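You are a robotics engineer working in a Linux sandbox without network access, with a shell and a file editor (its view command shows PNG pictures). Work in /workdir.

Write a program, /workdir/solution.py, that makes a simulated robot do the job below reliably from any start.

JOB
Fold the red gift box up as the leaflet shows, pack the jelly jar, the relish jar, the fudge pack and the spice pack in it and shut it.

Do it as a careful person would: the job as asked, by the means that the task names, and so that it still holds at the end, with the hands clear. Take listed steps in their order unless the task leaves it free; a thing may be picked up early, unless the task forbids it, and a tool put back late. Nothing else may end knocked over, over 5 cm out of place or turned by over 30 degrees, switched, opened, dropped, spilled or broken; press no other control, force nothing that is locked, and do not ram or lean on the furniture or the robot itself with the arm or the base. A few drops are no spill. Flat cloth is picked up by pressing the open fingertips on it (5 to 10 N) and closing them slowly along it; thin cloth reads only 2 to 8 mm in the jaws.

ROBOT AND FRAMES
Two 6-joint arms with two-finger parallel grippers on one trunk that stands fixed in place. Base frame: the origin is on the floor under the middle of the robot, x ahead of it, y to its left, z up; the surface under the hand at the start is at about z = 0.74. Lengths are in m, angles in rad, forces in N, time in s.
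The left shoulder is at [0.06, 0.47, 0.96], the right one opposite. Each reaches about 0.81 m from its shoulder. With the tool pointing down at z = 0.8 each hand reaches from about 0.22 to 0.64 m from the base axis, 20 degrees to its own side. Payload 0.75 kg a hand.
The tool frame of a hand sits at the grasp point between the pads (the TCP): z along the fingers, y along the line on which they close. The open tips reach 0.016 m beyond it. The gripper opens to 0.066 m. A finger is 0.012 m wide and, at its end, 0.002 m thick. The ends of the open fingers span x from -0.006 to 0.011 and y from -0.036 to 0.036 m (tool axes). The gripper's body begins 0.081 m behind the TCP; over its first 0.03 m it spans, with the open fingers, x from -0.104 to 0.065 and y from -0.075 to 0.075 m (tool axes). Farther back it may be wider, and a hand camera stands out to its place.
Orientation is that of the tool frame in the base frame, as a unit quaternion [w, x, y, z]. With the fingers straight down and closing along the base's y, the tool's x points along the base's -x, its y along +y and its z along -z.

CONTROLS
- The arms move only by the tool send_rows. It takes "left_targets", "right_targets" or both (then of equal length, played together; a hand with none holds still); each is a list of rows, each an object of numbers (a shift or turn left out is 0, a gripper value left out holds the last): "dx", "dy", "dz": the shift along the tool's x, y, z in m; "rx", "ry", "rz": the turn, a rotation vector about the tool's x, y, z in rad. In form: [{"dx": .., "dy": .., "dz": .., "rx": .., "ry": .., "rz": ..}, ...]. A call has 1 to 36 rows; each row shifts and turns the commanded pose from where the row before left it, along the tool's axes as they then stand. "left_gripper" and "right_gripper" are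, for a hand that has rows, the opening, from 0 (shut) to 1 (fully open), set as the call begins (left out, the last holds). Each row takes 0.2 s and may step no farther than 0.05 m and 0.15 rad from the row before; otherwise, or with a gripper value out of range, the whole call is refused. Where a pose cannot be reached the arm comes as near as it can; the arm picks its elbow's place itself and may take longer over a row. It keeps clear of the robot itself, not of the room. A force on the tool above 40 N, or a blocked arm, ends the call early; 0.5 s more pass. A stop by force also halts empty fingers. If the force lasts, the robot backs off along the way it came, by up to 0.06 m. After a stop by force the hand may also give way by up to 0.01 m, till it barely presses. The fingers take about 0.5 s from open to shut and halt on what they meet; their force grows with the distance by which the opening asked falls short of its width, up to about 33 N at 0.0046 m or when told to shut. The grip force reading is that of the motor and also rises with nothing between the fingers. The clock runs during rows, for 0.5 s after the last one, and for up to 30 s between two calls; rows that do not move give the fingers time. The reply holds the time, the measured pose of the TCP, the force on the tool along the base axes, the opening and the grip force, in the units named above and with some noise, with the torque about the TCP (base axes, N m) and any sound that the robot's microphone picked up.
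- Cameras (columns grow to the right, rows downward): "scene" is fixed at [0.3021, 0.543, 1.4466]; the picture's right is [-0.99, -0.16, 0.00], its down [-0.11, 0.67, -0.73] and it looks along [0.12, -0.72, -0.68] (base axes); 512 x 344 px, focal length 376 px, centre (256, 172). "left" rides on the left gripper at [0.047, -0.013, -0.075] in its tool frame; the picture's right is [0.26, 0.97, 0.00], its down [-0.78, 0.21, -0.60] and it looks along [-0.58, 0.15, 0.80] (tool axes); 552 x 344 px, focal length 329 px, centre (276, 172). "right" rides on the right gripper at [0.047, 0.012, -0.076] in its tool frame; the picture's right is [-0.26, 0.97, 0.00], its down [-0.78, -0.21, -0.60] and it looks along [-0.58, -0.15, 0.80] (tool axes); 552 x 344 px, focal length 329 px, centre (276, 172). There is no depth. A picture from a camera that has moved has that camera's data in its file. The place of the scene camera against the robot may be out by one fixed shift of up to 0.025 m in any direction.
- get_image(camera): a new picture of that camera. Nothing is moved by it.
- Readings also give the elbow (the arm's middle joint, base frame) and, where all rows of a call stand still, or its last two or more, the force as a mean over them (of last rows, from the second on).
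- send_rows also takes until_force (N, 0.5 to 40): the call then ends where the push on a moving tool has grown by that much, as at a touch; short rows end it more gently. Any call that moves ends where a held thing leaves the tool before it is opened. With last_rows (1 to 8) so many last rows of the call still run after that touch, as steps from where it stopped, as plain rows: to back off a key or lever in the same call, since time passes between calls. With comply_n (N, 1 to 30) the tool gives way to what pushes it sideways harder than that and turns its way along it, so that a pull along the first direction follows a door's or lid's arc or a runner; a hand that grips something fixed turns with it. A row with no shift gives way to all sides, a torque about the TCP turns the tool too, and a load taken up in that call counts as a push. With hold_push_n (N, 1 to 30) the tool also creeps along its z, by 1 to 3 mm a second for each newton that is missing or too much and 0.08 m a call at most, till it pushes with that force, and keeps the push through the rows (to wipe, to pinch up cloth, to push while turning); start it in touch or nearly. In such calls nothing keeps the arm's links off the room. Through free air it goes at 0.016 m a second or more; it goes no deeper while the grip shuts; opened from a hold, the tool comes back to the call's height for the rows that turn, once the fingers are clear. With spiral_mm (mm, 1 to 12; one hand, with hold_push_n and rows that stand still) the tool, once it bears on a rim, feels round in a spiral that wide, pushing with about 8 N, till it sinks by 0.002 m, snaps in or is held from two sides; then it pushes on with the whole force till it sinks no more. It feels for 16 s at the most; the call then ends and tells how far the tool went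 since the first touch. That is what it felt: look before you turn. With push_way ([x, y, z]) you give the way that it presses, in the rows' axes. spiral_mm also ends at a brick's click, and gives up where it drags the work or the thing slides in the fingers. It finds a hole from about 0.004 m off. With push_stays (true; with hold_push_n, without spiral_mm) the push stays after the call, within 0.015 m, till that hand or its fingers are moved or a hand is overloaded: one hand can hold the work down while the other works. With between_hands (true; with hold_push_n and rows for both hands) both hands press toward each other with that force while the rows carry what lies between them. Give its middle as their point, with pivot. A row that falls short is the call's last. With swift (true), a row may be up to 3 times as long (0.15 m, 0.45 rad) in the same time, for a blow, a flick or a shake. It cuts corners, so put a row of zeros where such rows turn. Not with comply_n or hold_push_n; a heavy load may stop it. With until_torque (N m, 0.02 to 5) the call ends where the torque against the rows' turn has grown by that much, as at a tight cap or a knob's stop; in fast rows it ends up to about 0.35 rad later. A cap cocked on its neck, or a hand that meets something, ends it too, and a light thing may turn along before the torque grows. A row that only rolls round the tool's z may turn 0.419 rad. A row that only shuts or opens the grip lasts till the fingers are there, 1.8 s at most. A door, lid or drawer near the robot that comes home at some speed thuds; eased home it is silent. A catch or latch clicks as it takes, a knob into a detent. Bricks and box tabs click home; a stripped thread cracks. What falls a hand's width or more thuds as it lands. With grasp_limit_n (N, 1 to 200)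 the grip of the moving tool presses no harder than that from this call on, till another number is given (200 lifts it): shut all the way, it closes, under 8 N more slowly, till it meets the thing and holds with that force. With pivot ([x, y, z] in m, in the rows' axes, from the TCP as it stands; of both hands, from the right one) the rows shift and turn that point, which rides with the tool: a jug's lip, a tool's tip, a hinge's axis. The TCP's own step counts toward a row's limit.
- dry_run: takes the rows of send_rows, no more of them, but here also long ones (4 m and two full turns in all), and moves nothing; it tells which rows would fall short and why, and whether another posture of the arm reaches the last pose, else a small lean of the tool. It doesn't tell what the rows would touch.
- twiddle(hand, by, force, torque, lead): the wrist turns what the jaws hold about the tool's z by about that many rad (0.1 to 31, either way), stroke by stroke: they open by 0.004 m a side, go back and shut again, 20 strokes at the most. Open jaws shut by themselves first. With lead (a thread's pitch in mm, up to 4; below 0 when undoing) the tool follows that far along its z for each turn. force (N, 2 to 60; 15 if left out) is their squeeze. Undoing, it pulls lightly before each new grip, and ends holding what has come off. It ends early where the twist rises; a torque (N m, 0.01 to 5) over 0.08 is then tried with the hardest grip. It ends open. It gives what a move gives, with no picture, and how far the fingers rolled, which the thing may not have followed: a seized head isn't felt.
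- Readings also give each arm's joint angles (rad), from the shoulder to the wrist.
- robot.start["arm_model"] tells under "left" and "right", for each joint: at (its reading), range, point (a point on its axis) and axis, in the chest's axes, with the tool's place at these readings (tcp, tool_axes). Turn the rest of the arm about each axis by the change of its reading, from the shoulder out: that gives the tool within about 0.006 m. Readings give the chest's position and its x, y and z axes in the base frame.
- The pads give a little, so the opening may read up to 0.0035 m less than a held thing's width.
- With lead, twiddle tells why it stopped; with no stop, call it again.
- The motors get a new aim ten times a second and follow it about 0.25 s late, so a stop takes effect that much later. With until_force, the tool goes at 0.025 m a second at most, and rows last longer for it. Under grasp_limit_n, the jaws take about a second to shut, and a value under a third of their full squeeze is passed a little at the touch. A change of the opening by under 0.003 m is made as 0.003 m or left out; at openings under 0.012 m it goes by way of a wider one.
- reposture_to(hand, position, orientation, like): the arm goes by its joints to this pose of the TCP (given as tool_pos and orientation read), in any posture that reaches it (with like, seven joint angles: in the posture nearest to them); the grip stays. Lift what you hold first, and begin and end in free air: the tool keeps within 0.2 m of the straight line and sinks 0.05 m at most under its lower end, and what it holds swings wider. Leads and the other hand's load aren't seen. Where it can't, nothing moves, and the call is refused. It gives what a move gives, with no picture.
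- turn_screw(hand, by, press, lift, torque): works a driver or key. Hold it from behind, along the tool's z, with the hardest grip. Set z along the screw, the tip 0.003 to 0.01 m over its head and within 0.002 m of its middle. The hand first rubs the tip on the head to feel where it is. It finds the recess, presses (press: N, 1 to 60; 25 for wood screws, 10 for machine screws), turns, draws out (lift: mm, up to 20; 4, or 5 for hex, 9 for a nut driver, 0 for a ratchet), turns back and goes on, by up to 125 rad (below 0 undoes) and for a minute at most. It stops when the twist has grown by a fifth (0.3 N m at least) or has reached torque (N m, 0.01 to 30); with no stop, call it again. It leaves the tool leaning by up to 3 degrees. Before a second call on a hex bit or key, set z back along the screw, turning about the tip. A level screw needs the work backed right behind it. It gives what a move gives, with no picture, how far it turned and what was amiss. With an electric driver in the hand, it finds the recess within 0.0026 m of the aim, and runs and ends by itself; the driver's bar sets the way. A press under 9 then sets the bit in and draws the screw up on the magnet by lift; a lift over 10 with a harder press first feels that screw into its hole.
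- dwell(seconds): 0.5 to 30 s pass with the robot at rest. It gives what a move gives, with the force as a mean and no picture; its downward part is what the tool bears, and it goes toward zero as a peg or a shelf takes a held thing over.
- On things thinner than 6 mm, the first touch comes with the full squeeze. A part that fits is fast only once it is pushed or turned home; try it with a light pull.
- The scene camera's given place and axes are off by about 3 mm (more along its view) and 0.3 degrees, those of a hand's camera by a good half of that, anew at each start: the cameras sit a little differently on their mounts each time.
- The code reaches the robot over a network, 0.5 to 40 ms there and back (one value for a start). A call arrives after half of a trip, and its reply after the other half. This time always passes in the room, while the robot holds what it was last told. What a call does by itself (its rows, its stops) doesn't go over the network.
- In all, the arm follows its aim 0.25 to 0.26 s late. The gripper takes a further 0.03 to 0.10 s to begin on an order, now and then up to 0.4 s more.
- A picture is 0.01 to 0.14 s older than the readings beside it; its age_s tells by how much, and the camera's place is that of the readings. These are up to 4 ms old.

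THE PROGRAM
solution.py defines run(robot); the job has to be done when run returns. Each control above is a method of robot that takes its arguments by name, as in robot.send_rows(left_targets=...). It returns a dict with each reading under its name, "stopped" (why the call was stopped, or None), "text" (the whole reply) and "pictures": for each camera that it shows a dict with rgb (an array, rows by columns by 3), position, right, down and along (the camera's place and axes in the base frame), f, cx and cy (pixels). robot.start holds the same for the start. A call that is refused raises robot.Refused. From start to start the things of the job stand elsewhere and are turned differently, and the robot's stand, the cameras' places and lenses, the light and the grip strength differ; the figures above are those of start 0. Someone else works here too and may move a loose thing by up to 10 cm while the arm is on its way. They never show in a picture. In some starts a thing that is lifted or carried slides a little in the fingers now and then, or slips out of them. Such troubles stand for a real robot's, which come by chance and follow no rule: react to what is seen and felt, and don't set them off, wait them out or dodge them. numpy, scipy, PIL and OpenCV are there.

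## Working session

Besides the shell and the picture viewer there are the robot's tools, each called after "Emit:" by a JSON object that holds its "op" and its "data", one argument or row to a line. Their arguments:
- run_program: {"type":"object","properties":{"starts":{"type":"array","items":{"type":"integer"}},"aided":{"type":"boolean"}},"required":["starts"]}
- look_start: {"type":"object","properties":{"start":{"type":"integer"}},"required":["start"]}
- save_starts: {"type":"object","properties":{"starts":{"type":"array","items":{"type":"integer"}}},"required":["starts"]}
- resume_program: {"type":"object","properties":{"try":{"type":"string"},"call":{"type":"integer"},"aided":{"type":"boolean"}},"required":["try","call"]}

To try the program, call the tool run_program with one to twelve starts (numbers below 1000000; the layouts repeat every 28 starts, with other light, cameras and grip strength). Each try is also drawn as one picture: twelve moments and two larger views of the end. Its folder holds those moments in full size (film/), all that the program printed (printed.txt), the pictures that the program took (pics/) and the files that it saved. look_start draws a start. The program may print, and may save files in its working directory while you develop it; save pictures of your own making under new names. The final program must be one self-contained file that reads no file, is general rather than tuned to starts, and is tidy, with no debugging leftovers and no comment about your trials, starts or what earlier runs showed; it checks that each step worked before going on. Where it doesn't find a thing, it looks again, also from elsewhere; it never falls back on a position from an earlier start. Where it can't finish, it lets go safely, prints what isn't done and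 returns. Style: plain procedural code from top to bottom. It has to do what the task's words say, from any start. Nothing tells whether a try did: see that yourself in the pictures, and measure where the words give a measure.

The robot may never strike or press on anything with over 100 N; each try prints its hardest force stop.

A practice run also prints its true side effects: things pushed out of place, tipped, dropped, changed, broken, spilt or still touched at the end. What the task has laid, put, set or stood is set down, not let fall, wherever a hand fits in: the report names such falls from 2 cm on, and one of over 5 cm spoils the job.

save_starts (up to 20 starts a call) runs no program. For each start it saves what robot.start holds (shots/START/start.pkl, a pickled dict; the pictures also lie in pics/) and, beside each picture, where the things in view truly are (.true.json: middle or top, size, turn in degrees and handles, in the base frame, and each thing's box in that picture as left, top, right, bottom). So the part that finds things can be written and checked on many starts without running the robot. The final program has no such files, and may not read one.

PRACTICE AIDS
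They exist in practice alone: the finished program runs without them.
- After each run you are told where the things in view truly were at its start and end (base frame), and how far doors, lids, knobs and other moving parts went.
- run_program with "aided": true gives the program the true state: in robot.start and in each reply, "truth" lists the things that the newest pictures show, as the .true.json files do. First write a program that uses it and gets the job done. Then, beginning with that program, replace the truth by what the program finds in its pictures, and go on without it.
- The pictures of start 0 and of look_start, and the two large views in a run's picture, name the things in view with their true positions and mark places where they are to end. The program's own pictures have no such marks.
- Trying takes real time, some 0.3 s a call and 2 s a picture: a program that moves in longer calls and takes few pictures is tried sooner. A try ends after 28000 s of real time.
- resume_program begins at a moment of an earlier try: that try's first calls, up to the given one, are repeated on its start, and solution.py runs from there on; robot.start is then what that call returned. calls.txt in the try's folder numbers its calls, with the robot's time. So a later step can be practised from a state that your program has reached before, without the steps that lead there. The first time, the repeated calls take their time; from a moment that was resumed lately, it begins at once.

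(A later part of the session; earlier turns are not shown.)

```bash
        if start and end and (min(start[0], end[0]) > 0.003 or tilt == 33):
            break
    else:
        draw_nearer(robot, hand, name)
        return
    if not pick(robot, hand, name, start[1], tilt, 0):
        return
    lifted, pose = raised(arm[hand]['goal'], 0.05), item_grip(name, spot, end[1], tilt, 0)
    round_the_box = [(np.array([spot[0], SIDE[hand] * 0.28, lifted[0][2]]), lifted[1])] * (box['angles']['back'] > 45)
    if not carry(robot, hand, name, through(hand, [lifted, *round_the_box, raised(pose, 0.05)], 0.025)):
        recover(robot, hand, name)
        return
    set_down(robot, hand, name, pose, 0.06)
    items[name] = see_item(robot, hand, name, spot) or dict(place=spot, yaw=end[1])


def room_from_work(name, spots):
    """How far a thing at each of these spots is from where the blank and the hands will sweep the table."""
    x, w = spots[:, 0], np.abs(spots[:, 1])
    swept = np.vstack([box_points(placements(box['origin'] + (FLAT_PLACE - box['origin']) * share, yawed((1 - share) * box_yaw()), {}))
                       for share in np.linspace(0, 1, 9)])
    rooms = [np.maximum(x - (0.565 if 'jar' in name else 0.545), w - 0.305), np.maximum(x - 0.46, w - 0.40), cKDTree(swept).query(spots)[0] - 0.005]
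    return np.min(rooms, 0) - (0.025 if 'jar' in name else 0.035)


def parking_spot(hand, name):
    """A spot out of the way that is on the table, within reach and clear of the leaflet and the other things."""
    spots = grid(np.array([0.55, SIDE[hand] * 0.32, TABLE]), 0.13, 0.005).reshape(-1, 3)
    w, distance, (used, edge) = np.abs(spots[:, 1]), bearing(hand, spots)[1], table[hand]
    rooms = [room_from_work(name, spots), 2 * (edge - 0.025 - w), w - 0.19, 0.66 - distance, cKDTree(table['leaflet']).query(spots)[0] - 0.05]
    rooms += [np.linalg.norm(spots - item['place'], axis=1) - 0.068 for other, item in items.items() if other != name]
    merit = np.minimum(np.min(rooms, 0), 0.008) - 0.02 * np.maximum(w - used, 0) - 0.01 * distance
    return spots[merit.argmax()]


def clear_table(robot):
    """Stands the jars and packs out of the way of the folding."""
    for _ in range(14):
        in_the_way = [name for name in items if room_from_work(name, items[name]['place'][None])[0] < -0.006]
        if not in_the_way:
            return
        name = max(in_the_way, key=lambda name: items[name]['place'][0])
        hand = hand_for(name)
        if arm[OTHER[hand]]['goal'][0][0] > 0.45:
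            go_home(robot, OTHER[hand])
        shift_item(robot, hand, name, parking_spot(hand, name))
    raise Stuck('the things cannot be put out of the way')


def in_the_box(place):
    return (np.abs(box['axes'].T @ (place - box['origin']))[:2] < [0.058, 0.085]).all()


def put_in(robot, hand, name, tilt):
    """Carries the held thing round to its slot in the box and sets it down there."""
    slot = box['origin'] + box['axes'] @ [*SLOTS[name], CARD]
    pose = item_grip(name, slot, box_yaw() + SIDE[hand] * 4 * ('jar' in name), tilt, 180)
    above, lifted = raised(pose, 0.08), raised(arm[hand]['goal'], 0.05)
    aside = np.array([0.40, SIDE[hand] * 0.26, lifted[0][2]]), lifted[1]
    beside = shifted(above, box_way(hand, [-0.02, 0.15, 0]))
    if not (carry(robot, hand, name, through(hand, [lifted, aside], 0.025)) and carry(robot, hand, name, swing(hand, beside) + [beside])):
        recover(robot, hand, name)
        return
    expected = slot + beside[0] - pose[0] + true_pose(hand)[0] - beside[0]
    held = see_item(robot, hand, name, expected, 0.02)
    if held:
        pose = shifted(pose, box['axes'][:, 0] * (box['axes'][:, 0] @ (expected - held['place'])))
    say('  in hand %s' % (held and np.round((held['place'] - expected) * 1000, 1),))  #dev
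    if not carry(robot, hand, name, through(hand, [shifted(raised(pose, 0.08), box_way(hand, [-0.01, 0, 0])), raised(pose, 0.08)], 0.025)):
        recover(robot, hand, name)
        return
    set_down(robot, hand, name, pose, 0.08)
    seen = see_item(robot, hand, name, slot)
    move(robot, hand, [beside])
    if seen:
        items[name] = seen
    else:
        seek_item(robot, name)


def pack(robot, name):
    """Packs one thing. The hand holds it with the camera ahead, so that the hand's back clears the lid."""
    tilt = 28 if 'jar' in name else 4
    for _ in range(7):
        if in_the_box(items[name]['place']):
            return
        hand = hand_for(name)
        grip = grip_in_place(hand, name, [tilt], 180)
        if not grip or grip[0] < 0.002:
            shift_item(robot, hand, name, np.array([0.38, SIDE[hand] * 0.215, TABLE]))
        elif pick(robot, hand, name, grip[1], tilt, 180):
            put_in(robot, hand, name, tilt)
    if not in_the_box(items[name]['place']):
        raise Stuck(f'the {name} cannot be packed')


def pack_all(robot):
    for name in SIZES:
        pack(robot, name)
        find_box(robot)
        mark(name)  #dev
E
cat > src/f_lid.py <<'E'


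# ---------------------------------------------------------------- the lid

def tuck_grip(hand, lid, tuck):
    R, shift = box_panels(lid=lid, tuck=tuck)['tuck'][:2]
    return at_tip(R @ [0.296, SIDE[hand] * 0.063, CARD / 2] + shift, R @ axes_from([-cos(65), -SIDE[hand] * sin(65), 0], [0, 0, SIDE[hand]]))


def hold_tuck(robot, hand):
    """Pinches the flat tuck flap, which holds the lid for the other hand."""
    take_hold(robot, hand, lambda: tuck_grip(hand, 0, 0), 0.06, 0.05, 0.2)


def fold_wing(robot, hand):
    """Sweeps a wing of the lid round with the shut fingers, far enough for it to stay square."""
    name = hand + ' wing'
    for _ in range(3):
        poses = [in_box(hand, (0.064 - 0.045 * sin(a), 0.087 + 0.045 * cos(a), 0.135), lean(hand, np.interp(a, [40, 110], [0, 30]), 60, 90))
                 for a in np.linspace(-30, 148, 17)]
        box['angles'][name] = 88
        sweep(robot, hand, poses, shifted(poses[0], box_way(hand, [0, 0.06, 0.03])), 0.15)
        go_home(robot, hand, 0.15)
        if look(robot, [hand], name)[name] > 72:
            return
    raise Stuck(f'the {hand} wing does not stay in')


def hold_wall(robot, hand):
    """Presses both fingertips on a side wall's top from outside."""
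    press(robot, {hand: in_box(hand, (-0.02, 0.097, 0.068), lean(hand, 0, 40, -90))}, {hand: 0.05}, 0.12, 14)


def crease_tuck(robot, hand):
    """Bends the pinched tuck flap square to the lid and lets it go."""
    moving(lambda s: dict(box['angles'], lid=-8 * s, tuck=98 * s))  #dev
    move(robot, hand, [tuck_grip(hand, -8 * s, 98 * s) for s in np.linspace(0, 1, 16)[1:]])
    wait(robot, SETTING / 2)
    snap(robot, 'scene'); say('  bent', hand)  #dev
    moving(lambda s: dict(box['angles'], lid=-8 + 8 * s, tuck=98 - 38 * s))  #dev
    move(robot, hand, [tuck_grip(hand, -8 + 8 * s, 98 - 38 * s) for s in np.linspace(0, 1, 6)[1:]])
    box['angles'].update(lid=0, tuck=56)
    let_go(robot, hand, 0.06)
    go_home(robot, hand, 0.2)
    if look(robot, [hand], 'tuck')['tuck'] < 30:
        raise Stuck('the tuck flap does not stay bent')


def lid_point(name, u, lid, tuck=0):
    """A point of the outer face of the lid or the tuck flap, in the box frame."""
    R, shift = placements(np.zeros(3), np.eye(3), {'back': 90, 'lid': lid, 'tuck': tuck})[name][:2]
    return R @ [u, 0, 0] + shift


def across_lid(hand, ahead, inward):
    return turn([0, np.radians(-ahead), 0]) @ lean(hand, 0, inward, -90)


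def over_corner(hand, lid, tuck, radius):
    """The pose with the near fingertip on the tuck flap, so far from its crease, and the far one on the lid or above it."""
    near = lid_point('tuck', 0.2536 + radius, lid, tuck)
    far = min((lid_point('lid', u, lid) for u in np.arange(0.17, 0.24, 0.0005)), key=lambda p: abs(np.linalg.norm(p - near) - FORK))
    ahead = max(10, np.degrees(np.arctan2(far[2] - near[2], far[0] - near[0])))
    return in_box(hand, near, across_lid(hand, ahead, np.interp(lid, [0, 55], [24, 12])), FORK / 2)


FORK = 0.055
CLOSING = [(15, 68, 0.041), (32, 82, 0.041), (46, 100, 0.041), (53, 115, 0.041), (61, 116, 0.039), (68, 111, 0.032), (74, 104, 0.025), (79, 97, 0.016)]


def tuck_in(robot, hand):
    """One finger pushes the tuck flap round and in behind the front wall, the other presses the lid down."""
    lid, tuck = np.clip(box['angles']['lid'], 0, 56), np.clip(box['angles']['tuck'], 30, 64)
    path = np.array([(lid, tuck, 0.041)] + [(max(lid, a), b, radius) for a, b, radius in CLOSING])
    travel(robot, {hand: raised(over_corner(hand, *path[0]), 0.025)}, {hand: FORK}, 0.26)
    for a, b in zip(path, path[1:]):
        moving(lambda s: dict(box['angles'], lid=a[0] + s * (b[0] - a[0]), tuck=a[1] + s * (b[1] - a[1])))  #dev
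        move(robot, hand, [over_corner(hand, *(a + (b - a) * s)) for s in (0.25, 0.5, 0.75, 1)], step=0.01)
        if b[0] > 50: snap(robot, 'scene'); say('  at %d %d' % tuple(b[:2]), hand, 0.0275)  #dev
    on_lid = [in_box(hand, lid_point('lid', 0.205, angle), across_lid(hand, ahead, 12), -FORK / 2) for angle, ahead in ((83, 0), (86, -5), (90, -5))]
    box['angles'].update(lid=90, tuck=90)
    move(robot, hand, on_lid, step=0.006)
    move(robot, hand, on_lid[-1:] * 3, push=DOWN * 4)
    snap(robot, 'scene'); say('  pressed', hand, -0.0275)  #dev
    wait(robot, SETTING / 4)
    move(robot, hand, [raised(on_lid[-1], 0.09)], step=0.012)
    go_home(robot, hand, 0.17)


def shut_lid(robot):
    """Steps 6 and 7 of the leaflet."""
    hold_tuck(robot, 'left')
    fold_wing(robot, 'right')
    let_go(robot, 'left', 0.09)
    find_box(robot)
    hold_tuck(robot, 'right')
    fold_wing(robot, 'left')
    mark('wings')  #dev
    hold_wall(robot, 'left')
    crease_tuck(robot, 'right')
    mark('creased')  #dev
    for _ in range(4):
        tuck_in(robot, 'right')
        let_go(robot, 'left', 0.06, 0.05)
        if find_box(robot, 'lid', 'tuck')['lid'] > 82 and box['angles']['tuck'] > 75:
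            return
        hold_wall(robot, 'left')
    raise Stuck('the lid does not stay shut')


# ---------------------------------------------------------------- the job

def withdraw(robot):
    """Lets go of everything and takes both hands clear."""
    for hand in HANDS:
        restart_from_reading(hand)
        if arm[hand]['goal'][0][2] < TABLE + 0.17 or gap(hand) < 0.01:
            let_go(robot, hand, 0.07, max(0.03, gap(hand) + 0.01))
        go_home(robot, hand)


def run(robot):
    steps = [('find the box, the jars and the packs', survey), ('make room on the table', clear_table), ('fold the box', fold_tray),
             ('pack the jars and the packs', pack_all), ('shut the lid', shut_lid)]
    set_up(robot)
    for done, (_, step) in enumerate(steps):
        try:
            step(robot)
            mark(step.__name__)  #dev
        except (Stuck, robot.Refused) as trouble:
            print(f'Stopped: {trouble}. Not done: ' + '; '.join(words for words, _ in steps[done:]) + '.')
            try:
                withdraw(robot)
            except (Stuck, robot.Refused) as further:
                print(f'The hands are not quite clear: {further}.')
            return
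    print('The box is folded, packed and shut.')
E
sed -i 's/^from scipy.spatial.transform import Rotation/from scipy.spatial import cKDTree\nfrom scipy.spatial.transform import Rotation/' src/a_arm.py
```

```text
(no output)
```

```bash
cd /workdir; ls; ls src dev; wc -l src/*; cat src/a_arm.py
```

```text
dev
old
pics
runs
shots
solution.py
src
start0
v
dev:
cal1.py
cal2.py
cal3.py
cal4.py
cal5.py
design.py
e10.py
e11.py
e12.py
e13.py
e14.py
e15.py
e2.py
e3.py
e4.py
e5.py
e6.py
e7.py
e8.py
e9.py
exp.py
geo.py
kin.py
lay.py
mk.py
mk.sh
mock.py
model.py
mont.py
rect.py
rep.py
top.py
vis.py

src:
a_arm.py
b_see.py
c_find.py
d_fold.py
e_items.py
f_lid.py
z_dev.py
  268 src/a_arm.py
  356 src/b_see.py
  178 src/c_find.py
  427 src/d_fold.py
  277 src/e_items.py
  137 src/f_lid.py
   76 src/z_dev.py
 1719 total
"""Folds the roll-end gift box, packs two jars and two packs in it and shuts it.

Box frame: the origin is under the middle of the floor, u points to the lid, v to the left, z up.
Moves for one hand are written with w, the distance toward that hand's own side, so they serve both.
"""
import re

import cv2
import numpy as np
from scipy.spatial import cKDTree
from scipy.spatial.transform import Rotation

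HANDS = ('left', 'right')
SIDE = {'left': 1, 'right': -1}
OTHER = {'left': 'right', 'right': 'left'}
TABLE = 0.74
JOINTS = [0, 1, 3, 4, 5, 6]
FRICTION_LAG = np.array([2.8, 12, 0, 6, 2.8, 3, 3.3]) / 1000
STIFFNESS = np.array([70, 315, 300, 60, 115, 30])
FULL_GAP = 0.066
TIP = np.array([0.0038, 0, 0.016])

arm = {'left': {}, 'right': {}}
sounds = []
box = {'origin': None, 'axes': None, 'angles': {}}


class Stuck(Exception):
    """A step could not be done."""


# ---------------------------------------------------------------- geometry

def turn(vector):
    return cv2.Rodrigues(np.asarray(vector, float))[0]


def turn_between(R0, R1):
    return Rotation.from_matrix(R0.T @ R1).as_rotvec()


def unit(vector):
    return np.asarray(vector, float) / np.linalg.norm(vector)


def axes_from(z, y):
    z = unit(z)
    y = unit(y - z * np.dot(y, z))
    return np.column_stack([np.cross(y, z), y, z])


def yawed(degrees):
    return turn([0, 0, np.radians(degrees)])


def sin(degrees):
    return np.sin(np.radians(degrees))


def cos(degrees):
    return np.cos(np.radians(degrees))


def lean(hand, ahead, inward, yaw=0):
    """Tool axes: pointing down and so many degrees ahead and inward, the hand's back yawed inward."""
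    side = SIDE[hand]
    return axes_from([sin(ahead) / cos(ahead), -side * sin(inward) / cos(inward), -1], yawed(-side * yaw)[:, 1])


def at_tip(point, R, finger=0.0):
    """Tool pose that puts the fingertip lying `finger` along the tool's y at a point."""
    return np.asarray(point, float) - R @ (TIP + [0, finger, 0]), R


def in_box(hand, point, R, finger=0.0):
    """Like at_tip, for (u, w, z) and axes in the box frame; finger > 0 is the one on the hand's own side."""
    side = SIDE[hand]
    return at_tip(box['origin'] + box['axes'] @ (np.array(point) * [1, side, 1]), box['axes'] @ R, side * finger)


# ---------------------------------------------------------------- arms

def forward(hand, q):
    """Tool position and axes, and a point and the direction of each joint's axis."""
    model = arm[hand]['model']
    R, shift, points, axes = np.eye(3), arm[hand]['chest'], [], []
    for j in JOINTS:
        axis, point = unit(model['axis'][j]), np.array(model['point'][j])
        points.append(R @ point + shift)
        axes.append(R @ axis)
        step = turn(axis * (q[j] - model['at'][j]))
        R, shift = R @ step, shift + R @ (point - step @ point)
    return R @ model['tcp'] + shift, R @ arm[hand]['tool_axes'], np.array(points), np.array(axes)


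def inverse(hand, pose, q):
    """Joint angles near q for a tool pose, and the distance by which they miss it."""
    q = np.array(q, float)
    low, high = np.array(arm[hand]['model']['range']).T
    for _ in range(60):
        p, R, points, axes = forward(hand, q)
        miss = np.r_[pose[0] - p, 0.2 * R @ turn_between(R, pose[1])]
        if np.linalg.norm(miss) < 2e-5:
            break
        J = np.hstack([np.cross(axes, p - points), 0.2 * axes]).T
        step = J.T @ np.linalg.solve(J @ J.T + 1e-5 * np.eye(6), miss)
        q[JOINTS] += step * min(1, 0.3 / np.abs(step).max())
        q = np.clip(q, low + 0.03 * (high > low), high - 0.03 * (high > low))
    return q, np.linalg.norm(miss)


def posture(hand, pose):
    """Joint angles for a pose with the elbow up and the wrist bent down; None if there are none."""
    for roll in (0.0, 1.8, -1.8):
        q, miss = inverse(hand, pose, [0.7, 0.4, 0, 1.3, 0, 1.2, roll])
        if miss < 0.001 and q[5] > 0 and abs(q[4]) < 2.3:
            return q
    return None


def read_pose(hand):
    reading = arm[hand]['reading']
    return np.array(reading['tool_pos']), Rotation.from_quat(np.roll(reading['orientation'], -1)).as_matrix()


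def true_pose(hand):
    """The read pose, corrected by the joint offsets found with the hand's camera."""
    q = np.array(arm[hand]['reading']['joint angles'])
    p, R = forward(hand, q + arm[hand]['offsets'])[:2]
    return read_pose(hand)[0] + p - forward(hand, q)[0], R


def tip_in_box(hand, finger=0.0):
    p, R = true_pose(hand)
    side = SIDE[hand]
    return box['axes'].T @ (p + R @ (TIP + [0, side * finger, 0]) - box['origin']) * [1, side, 1]


def gap(hand):
    return arm[hand]['reading']['finger_gap']


def take_readings(reply):
    sounds.extend(['click'] * reply.get('text', '').count('click'))
    for hand in HANDS:
        for name in ('tool_pos', 'orientation', 'joint angles', 'finger_gap', 'wrist_force'):
            if f'{hand}_{name}' in reply:
                arm[hand]['reading'][name] = reply[f'{hand}_{name}']


def anchor(hand):
    """Takes the hand's next rows from where it is read to be; for a hand that touches nothing."""
    state = arm[hand]
    q = inverse(hand, read_pose(hand), state['reading']['joint angles'])[0]
    state.update(q=q + state['offsets'], aim=q + state['offsets'], push=np.zeros(3),
                 command=forward(hand, q + FRICTION_LAG * state['way'])[:2])


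def restart_from_reading(hand):
    arm[hand].update(way=np.zeros(7), goal=true_pose(hand))
    anchor(hand)


def set_up(robot):
    for hand in HANDS:
        model = robot.start['arm_model'][hand]
        arm[hand].update(model=model, chest=np.array(robot.start['chest position']), reading={}, offsets=np.zeros(7),
                         tool_axes=Rotation.from_matrix(np.array(model['tool_axes']).T).as_matrix(), mount=np.zeros(6))
    take_readings(robot.start)
    for hand in HANDS:
        restart_from_reading(hand)


def line(start, end, step=0.035):
    rotation = turn_between(start[1], end[1])
    count = int(np.ceil(max(np.linalg.norm(end[0] - start[0]) / step, np.linalg.norm(rotation) / 0.12, 1)))
    return [(start[0] + (end[0] - start[0]) * s, start[1] @ turn(rotation * s)) for s in np.arange(1, count + 1) / count]


def through(hand, poses, step=0.035, start=None):
    """Rows of poses along straight lines through the given ones."""
    rows = [start or arm[hand]['goal']]
    for pose in poses:
        rows += line(rows[-1], pose, step)
    return rows[1:]


def swing(hand, pose, start=None):
    """Rows of poses along a straight line, the wrist turning the way that its joints allow."""
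    start = start or arm[hand]['goal']
    q0, q1 = inverse(hand, start, arm[hand]['q'])[0], posture(hand, pose)
    if q1 is None:
        raise Stuck(f'the {hand} hand cannot reach {np.round(pose[0], 2)}')
    shares = np.linspace(0, 1, 61)
    fine = [(start[0] + (pose[0] - start[0]) * s, forward(hand, q0 + (q1 - q0) * s)[1]) for s in shares]
    cost = np.cumsum([0] + [max(np.linalg.norm(b[0] - a[0]) / 0.04, np.linalg.norm(turn_between(a[1], b[1])) / 0.12, 1e-6)
                            for a, b in zip(fine, fine[1:])])
    marks = np.interp(np.linspace(0, cost[-1], int(np.ceil(cost[-1])) + 1)[1:-1], cost, shares)
    return [(start[0] + (pose[0] - start[0]) * s, forward(hand, q0 + (q1 - q0) * s)[1]) for s in marks] + [pose]


def rows_for(hand, poses, pushes):
    """Rows for true poses: the joint offsets are taken out, and the joints' friction and give under the push are led."""
    state, rows = arm[hand], []
    for pose, push in zip(poses, pushes):
        q = inverse(hand, pose, state['q'])[0]
        points, axes = forward(hand, q)[2:]
        aim = q.copy()
        aim[JOINTS] += np.cross(axes, pose[0] + pose[1] @ TIP - points) @ push / STIFFNESS
        state['way'] = np.clip(state['way'] + (aim - state['aim']) / 0.0015, -1, 1)
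        p0, R0 = state['command']
        p, R = forward(hand, aim - state['offsets'] + FRICTION_LAG * state['way'])[:2]
        shift, rotation = R0.T @ (p - p0), turn_between(R0, R)
        share = min(1, 0.0495 / (np.linalg.norm(shift) + 1e-9), 0.149 / (np.linalg.norm(rotation) + 1e-9))
        rows.append(dict(zip(('dx', 'dy', 'dz', 'rx', 'ry', 'rz'), (share * np.r_[shift, rotation]).tolist())))
        state.update(q=q, aim=aim, goal=pose, push=push, command=(p0 + R0 @ shift * share, R0 @ turn(rotation * share)))
    return rows


def drive(robot, paths, gaps=None, pushes=None, carrying=False, **options):
    """Plays rows of poses for one hand or both, with the given finger gaps. True unless it was stopped.
    A hand's push is the force that it is to exert: one for each row, or one that it takes up over the first three."""
    count = max(len(poses) for poses in paths.values())
    forces = {}
    for hand in paths:
        push, held = np.array((pushes or {}).get(hand, (0, 0, 0)), float), arm[hand]['push']
        forces[hand] = list(push) if push.ndim == 2 else [held + (push - held) * share for share in np.linspace(0, 1, min(count, 3) + 1)[1:]]
    first, stops = 0, 0
    while first < count:
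        call, part = dict(options), slice(first, min(count, first + 36))
        for hand, poses in paths.items():
            call[hand + '_targets'] = rows_for(hand, (poses + poses[-1:] * count)[part], (forces[hand] + forces[hand][-1:] * count)[part])
            if gaps and hand in gaps:
                call[hand + '_gripper'] = float(np.clip(gaps[hand] / FULL_GAP, 0, 1))
        reply = robot.send_rows(**call)
        take_readings(reply)
        if reply['stopped'] or 'reach' in reply['text']:
            for hand in paths:
                restart_from_reading(hand)
        card_slid_off = re.search(r'row (\d+).*left the tool', reply['stopped'] or '')
        if card_slid_off and not carrying and stops < 3:
            first, stops = first + int(card_slid_off[1]) - 1, stops + 1
        elif reply['stopped']:
            return False
        else:
            first = part.stop
    return True


def move(robot, hand, poses, opening=None, step=0.035, push=(0, 0, 0), **options):
    return drive(robot, {hand: through(hand, poses, step)}, None if opening is None else {hand: opening}, {hand: push}, **options)


def shifted(pose, shift):
    return pose[0] + shift, pose[1]


def raised(pose, height):
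    return shifted(pose, [0, 0, height])


def wait(robot, seconds):
    take_readings(robot.dwell(seconds=seconds))



def drawn_back(pose, distance):
    return shifted(pose, -distance * pose[1][:, 2])
```

```bash
cd /workdir; cat src/b_see.py
```

```text
# ---------------------------------------------------------------- the box's shape

CARD = 0.003


def mirrored(points, along, across):
    return [(along * u, across * v) for u, v in points]


def both_sides(half):
    return half + mirrored(half, 1, -1)[::-1]


def blank_panels():
    """name: (parent, a point of the hinge, the way the flat panel runs from it, outline), in mm on the flat blank."""
    panels = {
        'floor': (None, (0, 0), (1, 0), both_sides([(-64, 98.3), (64, 98.3)])),
        'front': ('floor', (-64, 0), (-1, 0), both_sides([(-120, 3), (-123, 8), (-129, 10), (-129, 95), (-64, 95)])),
        'back': ('floor', (64, 0), (1, 0), both_sides([(64, 95), (129, 95)])),
        'lid': ('back', (129, 0), (1, 0), both_sides([(129, 87), (253.6, 87)])),
        'tuck': ('lid', (253.6, 0), (1, 0), both_sides([(253.6, 82.5), (298, 82.5), (306, 80), (312, 74), (314.5, 65)])),
    }
    ear = [(67, 95), (67, 151), (71, 154.5), (110, 154.5), (125, 129), (127.5, 95)]
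    wing = [(132, 87), (135, 100), (143, 113), (155, 125), (185, 142), (227.5, 142), (246.5, 87)]
    for hand, side in SIDE.items():
        for name, parent, hinge, along, points in (
                (' front ear', 'front', 95, -1, ear),
                (' back ear', 'back', 95, 1, ear),
                (' outer', 'floor', 98.3, 1, [(-65, 98.3), (-65, 163.2), (65, 163.2), (65, 98.3)]),
                (' top', hand + ' outer', 163.2, 1, [(-61, 163.2), (-61, 170), (61, 170), (61, 163.2)]),
                (' inner', hand + ' top', 170, 1, [(-61, 170), (-58.5, 233.5), (58.5, 233.5), (61, 170)]),
                (' wing', 'lid', 87, 1, wing)):
            panels[hand + name] = (parent, (0, side * hinge), (0, side), mirrored(points, along, side))
    return panels


def edge_samples(outline):
    """Points every 3 mm round a panel, each followed by the edge's direction."""
    samples = []
    for a, b in zip(outline, np.roll(outline, -1, 0)):
        count = max(1, int(np.linalg.norm(b - a) / 0.003))
        samples += [[*(a + (b - a) * (k + 0.5) / count), 0, *unit(b - a), 0] for k in range(count)]
    return np.array(samples)


PANELS = blank_panels()
OUTLINES = {name: np.array(panel[3]) / 1000 for name, panel in PANELS.items()}
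EDGES = {name: edge_samples(outline) for name, outline in OUTLINES.items()}
CREASES = list(PANELS)[1:]


def hangs_on(name, crease):
    return name is not None and (name == crease or hangs_on(PANELS[name][0], crease))


def placements(origin, axes, angles):
    """For each panel: the turn and shift that take it from the flat blank to its place, and its hinge's point and axis."""
    placed = {'floor': (axes, origin, None, None)}
    for name, (parent, hinge, way, _) in PANELS.items():
        if parent:
            R, shift = placed[parent][:2]
            point, axis = np.array([hinge[0] / 1000, hinge[1] / 1000, CARD / 2]), np.array([way[1], -way[0], 0.0])
            fold = turn(axis * np.radians(angles.get(name, 0.0)))
            placed[name] = (R @ fold, shift + R @ (point - fold @ point), R @ point + shift, R @ axis)
    return placed


def face(name, placed, z=CARD / 2):
    return np.c_[OUTLINES[name], np.full(len(OUTLINES[name]), z)] @ placed[name][0].T + placed[name][1]


def box_panels(**angles):
    return placements(box['origin'], box['axes'], {**box['angles'], **angles})


# ---------------------------------------------------------------- pictures

FINGER = np.array([[-1, 0, 16], [8.6, 0, 16], [-1, 1, 16], [8.6, 1, 16], [-17, 18, -24], [18, 18, -24], [-27, 6, -50], [23, 6, -44],
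                   [-27, 26, -50], [23, 25, -44], [-30, 7, -60], [28, 7, -56], [-30, 27, -60], [28, 27, -56]]) / 1000
PALE, GREEN = 0.16, 0.46
wood = {}
scene_error = np.zeros(6)


def project(view, points):
    local = (points - view['place']) @ view['axes']
    return local[..., :2] / np.maximum(local[..., 2:], 1e-3) * view['f'] + view['centre']


def sample(image, pixels):
    flat = pixels.astype(np.float32).reshape(len(pixels), -1, 2)
    return cv2.remap(image, flat[..., 0], flat[..., 1], cv2.INTER_LINEAR).reshape(pixels.shape[:-1] + image.shape[2:])


def grid(middle, span, cell):
    """A level square of points round a middle, x along the rows and y along the columns."""
    steps = np.arange(-round(span / cell), round(span / cell) + 1) * cell
    return middle + np.stack([*np.meshgrid(steps, steps, indexing='ij'), np.zeros((len(steps),) * 2)], -1)


def disc(size):
    return cv2.getStructuringElement(cv2.MORPH_ELLIPSE, (size, size))


def filled(mask):
    mask = cv2.morphologyEx(np.uint8(mask), cv2.MORPH_CLOSE, disc(3))
    return cv2.drawContours(mask, cv2.findContours(mask, cv2.RETR_EXTERNAL, cv2.CHAIN_APPROX_SIMPLE)[0], -1, 1, -1) > 0


def plain_view(picture):
    rgb = cv2.GaussianBlur(picture['rgb'].astype(np.float32), (0, 0), 0.8)
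    axes = Rotation.from_matrix(np.column_stack([picture['right'], picture['down'], picture['along']])).as_matrix()
    return dict(rgb=rgb, place=np.array(picture['position']), axes=axes, f=picture['f'], centre=np.array([picture['cx'], picture['cy']]) - 0.5,
                red=(rgb[..., 0] - 2 * rgb[..., 1] + rgb[..., 2]) / (rgb.sum(2) + 30))


def learn_wood(robot):
    """The table's colour in each camera, against which the other colours are judged."""
    for camera, picture in robot.start['pictures'].items():
        view = plain_view(picture)
        pixels = project(view, grid([0.5, 0, TABLE], 0.3, 0.005))
        rgb = sample(view['rgb'], pixels)
        wood[camera] = np.median(rgb[(rgb[..., 0] > 1.5 * rgb[..., 2]) & (rgb[..., 0] > 50) & (sample(view['red'], pixels) < 0.15)], 0)


def nudge(view, error):
    view.update(place=view['place'] + error[:3], axes=turn(error[3:]) @ view['axes'])


def take_view(robot, camera):
    """A picture with its camera's place, how red and how pale each pixel is, and where the robot hides the view."""
    view = plain_view(robot.get_image(camera=camera)['pictures'][camera])
    colour = view['rgb'] / wood[camera]
    view.update(camera=camera, tint=np.log((colour[..., 1] + 0.05) / (colour[..., 0] + 0.05)))
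    dark = (view['rgb'].max(2) < 45) & (view['red'] < 0.15)
    if camera in HANDS:
        p, R = read_pose(camera)
        fingers = np.zeros(dark.shape, np.uint8)
        for side in (1, -1):
            pixels = project(view, ((FINGER + [0, gap(camera) / 2, 0]) * [1, side, 1]) @ R.T + p)
            cv2.fillConvexPoly(fingers, cv2.convexHull(np.int32(pixels)), 1)
        hidden = cv2.dilate(cv2.morphologyEx(np.uint8(dark), cv2.MORPH_OPEN, disc(7)), disc(7)) | cv2.dilate(fingers, disc(25))
        q = np.array(arm[camera]['reading']['joint angles'])
        p, R = forward(camera, q)[:2]
        view.update(q=q, on_tool=(R.T @ (view['place'] - p), R.T @ view['axes']))
        place_camera(view)
    else:
        grey = (view['tint'] > PALE) & (view['tint'] < GREEN) & (colour[..., 0] < 1.25)
        hidden = cv2.dilate(cv2.morphologyEx(np.uint8(dark | grey), cv2.MORPH_OPEN, disc(5)), disc(7))
        nudge(view, scene_error)
    view['clear'] = np.float32(1 - hidden)
    return view


def place_camera(view):
    """Sets a hand camera's true place; gives how it shifts and turns with the joint offsets and the mount."""
    state = arm[view['camera']]
    p, R, points, axes = forward(view['camera'], view['q'] + state['offsets'])
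    view['place'] = p + R @ (view['on_tool'][0] + state['mount'][:3])
    view['axes'] = R @ turn(state['mount'][3:]) @ view['on_tool'][1]
    return np.hstack([np.hstack([np.cross(axes, view['place'] - points), axes]).T, np.kron(np.eye(2), R)])


def shown(view, image, points):
    """What an image of the view holds at these points; zero where they are hidden or out of the picture."""
    return sample(np.float32(image) * view['clear'], project(view, points)) * ((points - view['place']) @ view['axes'][:, 2] > 0.02)


# ---------------------------------------------------------------- finding the box

def paint(mask, view, polygon):
    local, kept = (polygon - view['place']) @ view['axes'], []
    for a, b in zip(local, np.roll(local, -1, 0)):
        if a[2] > 0.01:
            kept.append(a)
        if (a[2] > 0.01) != (b[2] > 0.01):
            kept.append(a + (b - a) * (0.01 - a[2]) / (b[2] - a[2]))
    if len(kept) > 2:
        kept = np.array(kept)
        cv2.fillPoly(mask, [np.int32(np.round(8 * (kept[:, :2] / kept[:, 2:] * view['f'] + view['centre'])))], 1, shift=3)


def facing(view, name, placed):
    """Which face of a panel is turned to the camera. The faces are red, the cut edges are not."""
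    R, shift = placed[name][:2]
    return CARD * ((view['place'] - shift) @ R[:, 2] > CARD / 2)


def silhouette(view, placed):
    mask = np.zeros(view['red'].shape, np.uint8)
    for name in PANELS:
        paint(mask, view, face(name, placed, facing(view, name, placed)))
    return cv2.morphologyEx(mask, cv2.MORPH_CLOSE, np.ones((3, 3))).astype(np.float32)


def telling(view, placed):
    """The clear part of a view, less the panels seen edge-on, whose cut edge hides where the red ends."""
    mask = view['clear'].copy()
    for name in PANELS:
        corners = face(name, placed)
        ray = corners.mean(0) - view['place']
        if abs(ray @ placed[name][0][:, 2]) * 0.065 * view['f'] < 3.5 * (ray @ ray) and ((corners - view['place']) @ view['axes'][:, 2] > 0.02).all():
            cv2.polylines(mask, [np.int32(np.round(project(view, corners)))], True, 0, 3)
    return mask


def red_votes(view):
    return np.clip((view['red'] - 0.18) / 0.06, -1, 1)


def rim(view, placed):
    """The points of the box's edges that bound it in a view: place, pixel, outward normal and panel."""
    mask = silhouette(view, placed)
    points = np.vstack([(EDGES[name][:, :3] + [0, 0, facing(view, name, placed)]) @ placed[name][0].T + placed[name][1] for name in PANELS])
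    ways = np.vstack([EDGES[name][:, 3:] @ placed[name][0].T for name in PANELS])
    panels = np.repeat(list(PANELS), [len(EDGES[name]) for name in PANELS])
    pixels = project(view, points)
    along = project(view, points + 1e-3 * ways) - pixels
    normals = along[:, ::-1] * [1, -1] / (np.linalg.norm(along, axis=1, keepdims=True) + 1e-9)
    step = sample(mask, pixels + 1.5 * normals) - sample(mask, pixels - 1.5 * normals)
    normals[step > 0] *= -1
    keep = (np.abs(step) > 0.6) & (sample(mask, pixels + 4 * normals) < 0.3) & ((points - view['place']) @ view['axes'][:, 2] > 0.03)
    keep &= ((pixels > 3) & (pixels < np.array(mask.shape[::-1]) - 4)).all(1) & (sample(telling(view, placed), pixels) > 0.9)
    return points[keep], pixels[keep], normals[keep], panels[keep]


def seek_edges(view, pixels, normals, reach):
    """How far along each normal the red ends, and whether it does within reach."""
    steps = np.arange(-reach - 3, reach + 3.1)
    probes = pixels[:, None] + steps[None, :, None] * normals[:, None]
    red, unseen = sample(view['red'], probes), sample(view['clear'], probes) < 0.9
    fall = (red[:, :-4] + red[:, 1:-3] - red[:, 3:-1] - red[:, 4:]) / 2
    fall[unseen[:, :-4] | unseen[:, 4:]] = 0
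    steps = steps[2:-2]
    best = np.argmax((fall * (1 - 0.5 * (steps / reach) ** 2))[:, 1:-1], 1) + 1
    before, peak, after = (fall[np.arange(len(pixels)), best + k] for k in (-1, 0, 1))
    fraction = np.clip(0.5 * (before - after) / np.minimum(before - 2 * peak + after, -1e-6), -1, 1)
    return steps[best] + fraction, (peak > 0.08) & (before > 0) & (after > 0)


def rim_errors(view, placed, reach):
    """For the rim's points whose edge is found: the error in pixels, the panel, and how the error answers
    to a shift and a turn about the base's origin. Last, for all the rim's points, whether they lie on their edge."""
    points, pixels, normals, panels = rim(view, placed)
    if len(points) < 5:
        return np.zeros(0), panels[:0], np.zeros((0, 6)), []
    errors, found = seek_edges(view, pixels, normals, reach)
    local = (points - view['place']) @ view['axes']
    gradient = (np.c_[normals, -(normals * local[:, :2]).sum(1) / local[:, 2]] * view['f'] / local[:, 2:]) @ view['axes'].T
    return errors[found], panels[found], np.c_[gradient, np.cross(points, gradient)][found], list(found & (np.abs(errors) < 2))


def motions_about(point):
    """Shifts along and turns about the base's axes through a point, as shifts and turns about the base's origin."""
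    return np.block([[np.eye(3), np.cross(point, np.eye(3)).T], [np.zeros((3, 3)), np.eye(3)]])


def robust_step(J, errors, reach, state, spread):
    """Gauss-Newton step with outliers weighted down; the state is held to zero with the given spread."""
    prior, step = np.diag(1 / np.square(spread)), np.zeros(len(state))
    for round_ in range(6):
        scale = max(reach / 6, 1) * (2 if round_ < 2 else 1)
        weights = 1 / (1 + ((errors - J @ step) / scale) ** 2) ** 2 / max(reach / 5, 1) ** 2 / 16
        step = np.linalg.solve(J.T @ (weights[:, None] * J) + prior, J.T @ (weights * errors) - prior @ state)
    return step


def shift_box(step):
    box.update(origin=box['origin'] + [*step[:2], 0], axes=turn([0, 0, step[2]]) @ box['axes'])


def rough_box(views, yaws):
    """Places the box, as it is folded, where the views show the most red; it is tried at these yaws from the present one."""
    table, best = grid(box['origin'], 0.7, 0.005), (-np.inf,)
    votes = [shown(view, red_votes(view), table) for view in views]
    for yaw in yaws:
        placed = placements(box['origin'], yawed(yaw) @ box['axes'], box['angles'])
        scores = 0
        for view, vote in zip(views, votes):
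            pattern = np.zeros((161, 161), np.float32)
            for name in PANELS:
                rays = face(name, placed) - view['place']
                shadow = view['place'] + rays * (TABLE - view['place'][2]) / np.minimum(rays[:, 2:], -0.02)
                cv2.fillPoly(pattern, [np.int32(np.round((shadow - box['origin'])[:, 1::-1] / 0.005 + 80))], 1)
            scores = scores + cv2.matchTemplate(vote, pattern, cv2.TM_CCORR)
        i, j = np.unravel_index(scores.argmax(), scores.shape)
        if scores[i, j] > best[0]:
            best = (scores[i, j], table[i + 80, j + 80], yawed(yaw) @ box['axes'])
    box['origin'], box['axes'] = best[1:]


def rough_crease(views, name):
    """Sets a crease to the angle at which the box best covers the red; where the views can't tell, it stays as expected."""
    def covered(angle):
        placed = box_panels(**{name: angle})
        area = sum((silhouette(view, placed) * red_votes(view) * view['clear']).sum() * (np.linalg.norm(view['place'] - box['origin']) / view['f']) ** 2
                   for view in views)
        return area - 4e-6 * abs(angle - box['angles'].get(name, 0))
    box['angles'][name] = max(np.arange(0, 110, 6.0), key=covered)


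def fit_box(views, doubtful=(), slack=(0.015, 0.06), camera_slack=None):
    """Fits the box's place, its creases and a small error of each camera to its rim in the views.
    Gives the share of the rim that lies where it should, and the last camera's error."""
    spread = [slack[0], slack[0], slack[1]] + [0.3 if name in doubtful else 0.04 for name in CREASES]
    first = len(spread)
    for view in views:
        spread += np.repeat(camera_slack or ((0.002, 0.008) if view['camera'] in HANDS else (0.0005, 0.0003)), 3).tolist()
    state = np.zeros(len(spread))
    for width in (0.024, 0.016, 0.01, 0.006, 0.004, 0.003):
        placed, rows, errors, hits = box_panels(), [], [], []
        for k, view in enumerate(views):
            reach = int(np.clip(width * view['f'] / np.linalg.norm(view['place'] - box['origin']), 3, 40))
            error, panels, answers, on_edge = rim_errors(view, placed, reach)
            J = np.zeros((len(error), len(state)))
            J[:, :3] = answers @ motions_about(box['origin'])[:, [0, 1, 5]]
            for i, name in enumerate(CREASES):
                moved = np.isin(panels, [other for other in PANELS if hangs_on(other, name)])
                J[moved, 3 + i] = answers[moved] @ motions_about(placed[name][2])[:, 3:] @ placed[name][3]
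            J[:, first + 6 * k:first + 6 * k + 6] = -answers @ motions_about(view['place'])
            rows.append(J / max(reach / 5, 1))
            errors.append(error / max(reach / 5, 1))
            hits += on_edge
        step = robust_step(np.vstack(rows), np.concatenate(errors), 5, state, spread)
        state += step
        shift_box(step)
        box['angles'] = {name: box['angles'].get(name, 0) + np.degrees(step[3 + i]) for i, name in enumerate(CREASES)}
        for k, view in enumerate(views):
            nudge(view, step[first + 6 * k:first + 6 * k + 6])
    return sum(hits) / (len(hits) + 20), state[-6:]


def fit_arms(views, reaches):
    """Fits the flat blank's place, both arms' joint offsets and the cameras' mounts to the views.
    Gives the share of the blank's rim that lies where it should."""
    spread = np.array([0.05, 0.05, 0.2] + 2 * ([0.012, 0.008, 0.012, 0.04, 0.04, 0.04] + [0.0012] * 3 + [0.003] * 3))
    columns = {'left': slice(3, 15), 'right': slice(15, 27)}
    for reach in reaches:
        placed, rows, errors, hits = box_panels(), [], [], []
        for view in views:
            motion = place_camera(view)
            error, _, answers, on_edge = rim_errors(view, placed, reach)
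            J = np.zeros((len(error), 27))
            J[:, :3] = answers @ motions_about(box['origin'])[:, [0, 1, 5]]
            J[:, columns[view['camera']]] = -answers @ motions_about(view['place']) @ motion
            rows.append(J)
            errors.append(error)
            hits += on_edge
        state = np.concatenate([np.zeros(3)] + [np.r_[arm[hand]['offsets'][JOINTS], arm[hand]['mount']] for hand in HANDS])
        step = robust_step(np.vstack(rows), np.concatenate(errors), reach, state, spread)
        shift_box(step)
        for hand in HANDS:
            arm[hand]['offsets'][JOINTS] += step[columns[hand]][:6]
            arm[hand]['mount'] += step[columns[hand]][6:]
    return sum(hits) / (len(hits) + 20)
```

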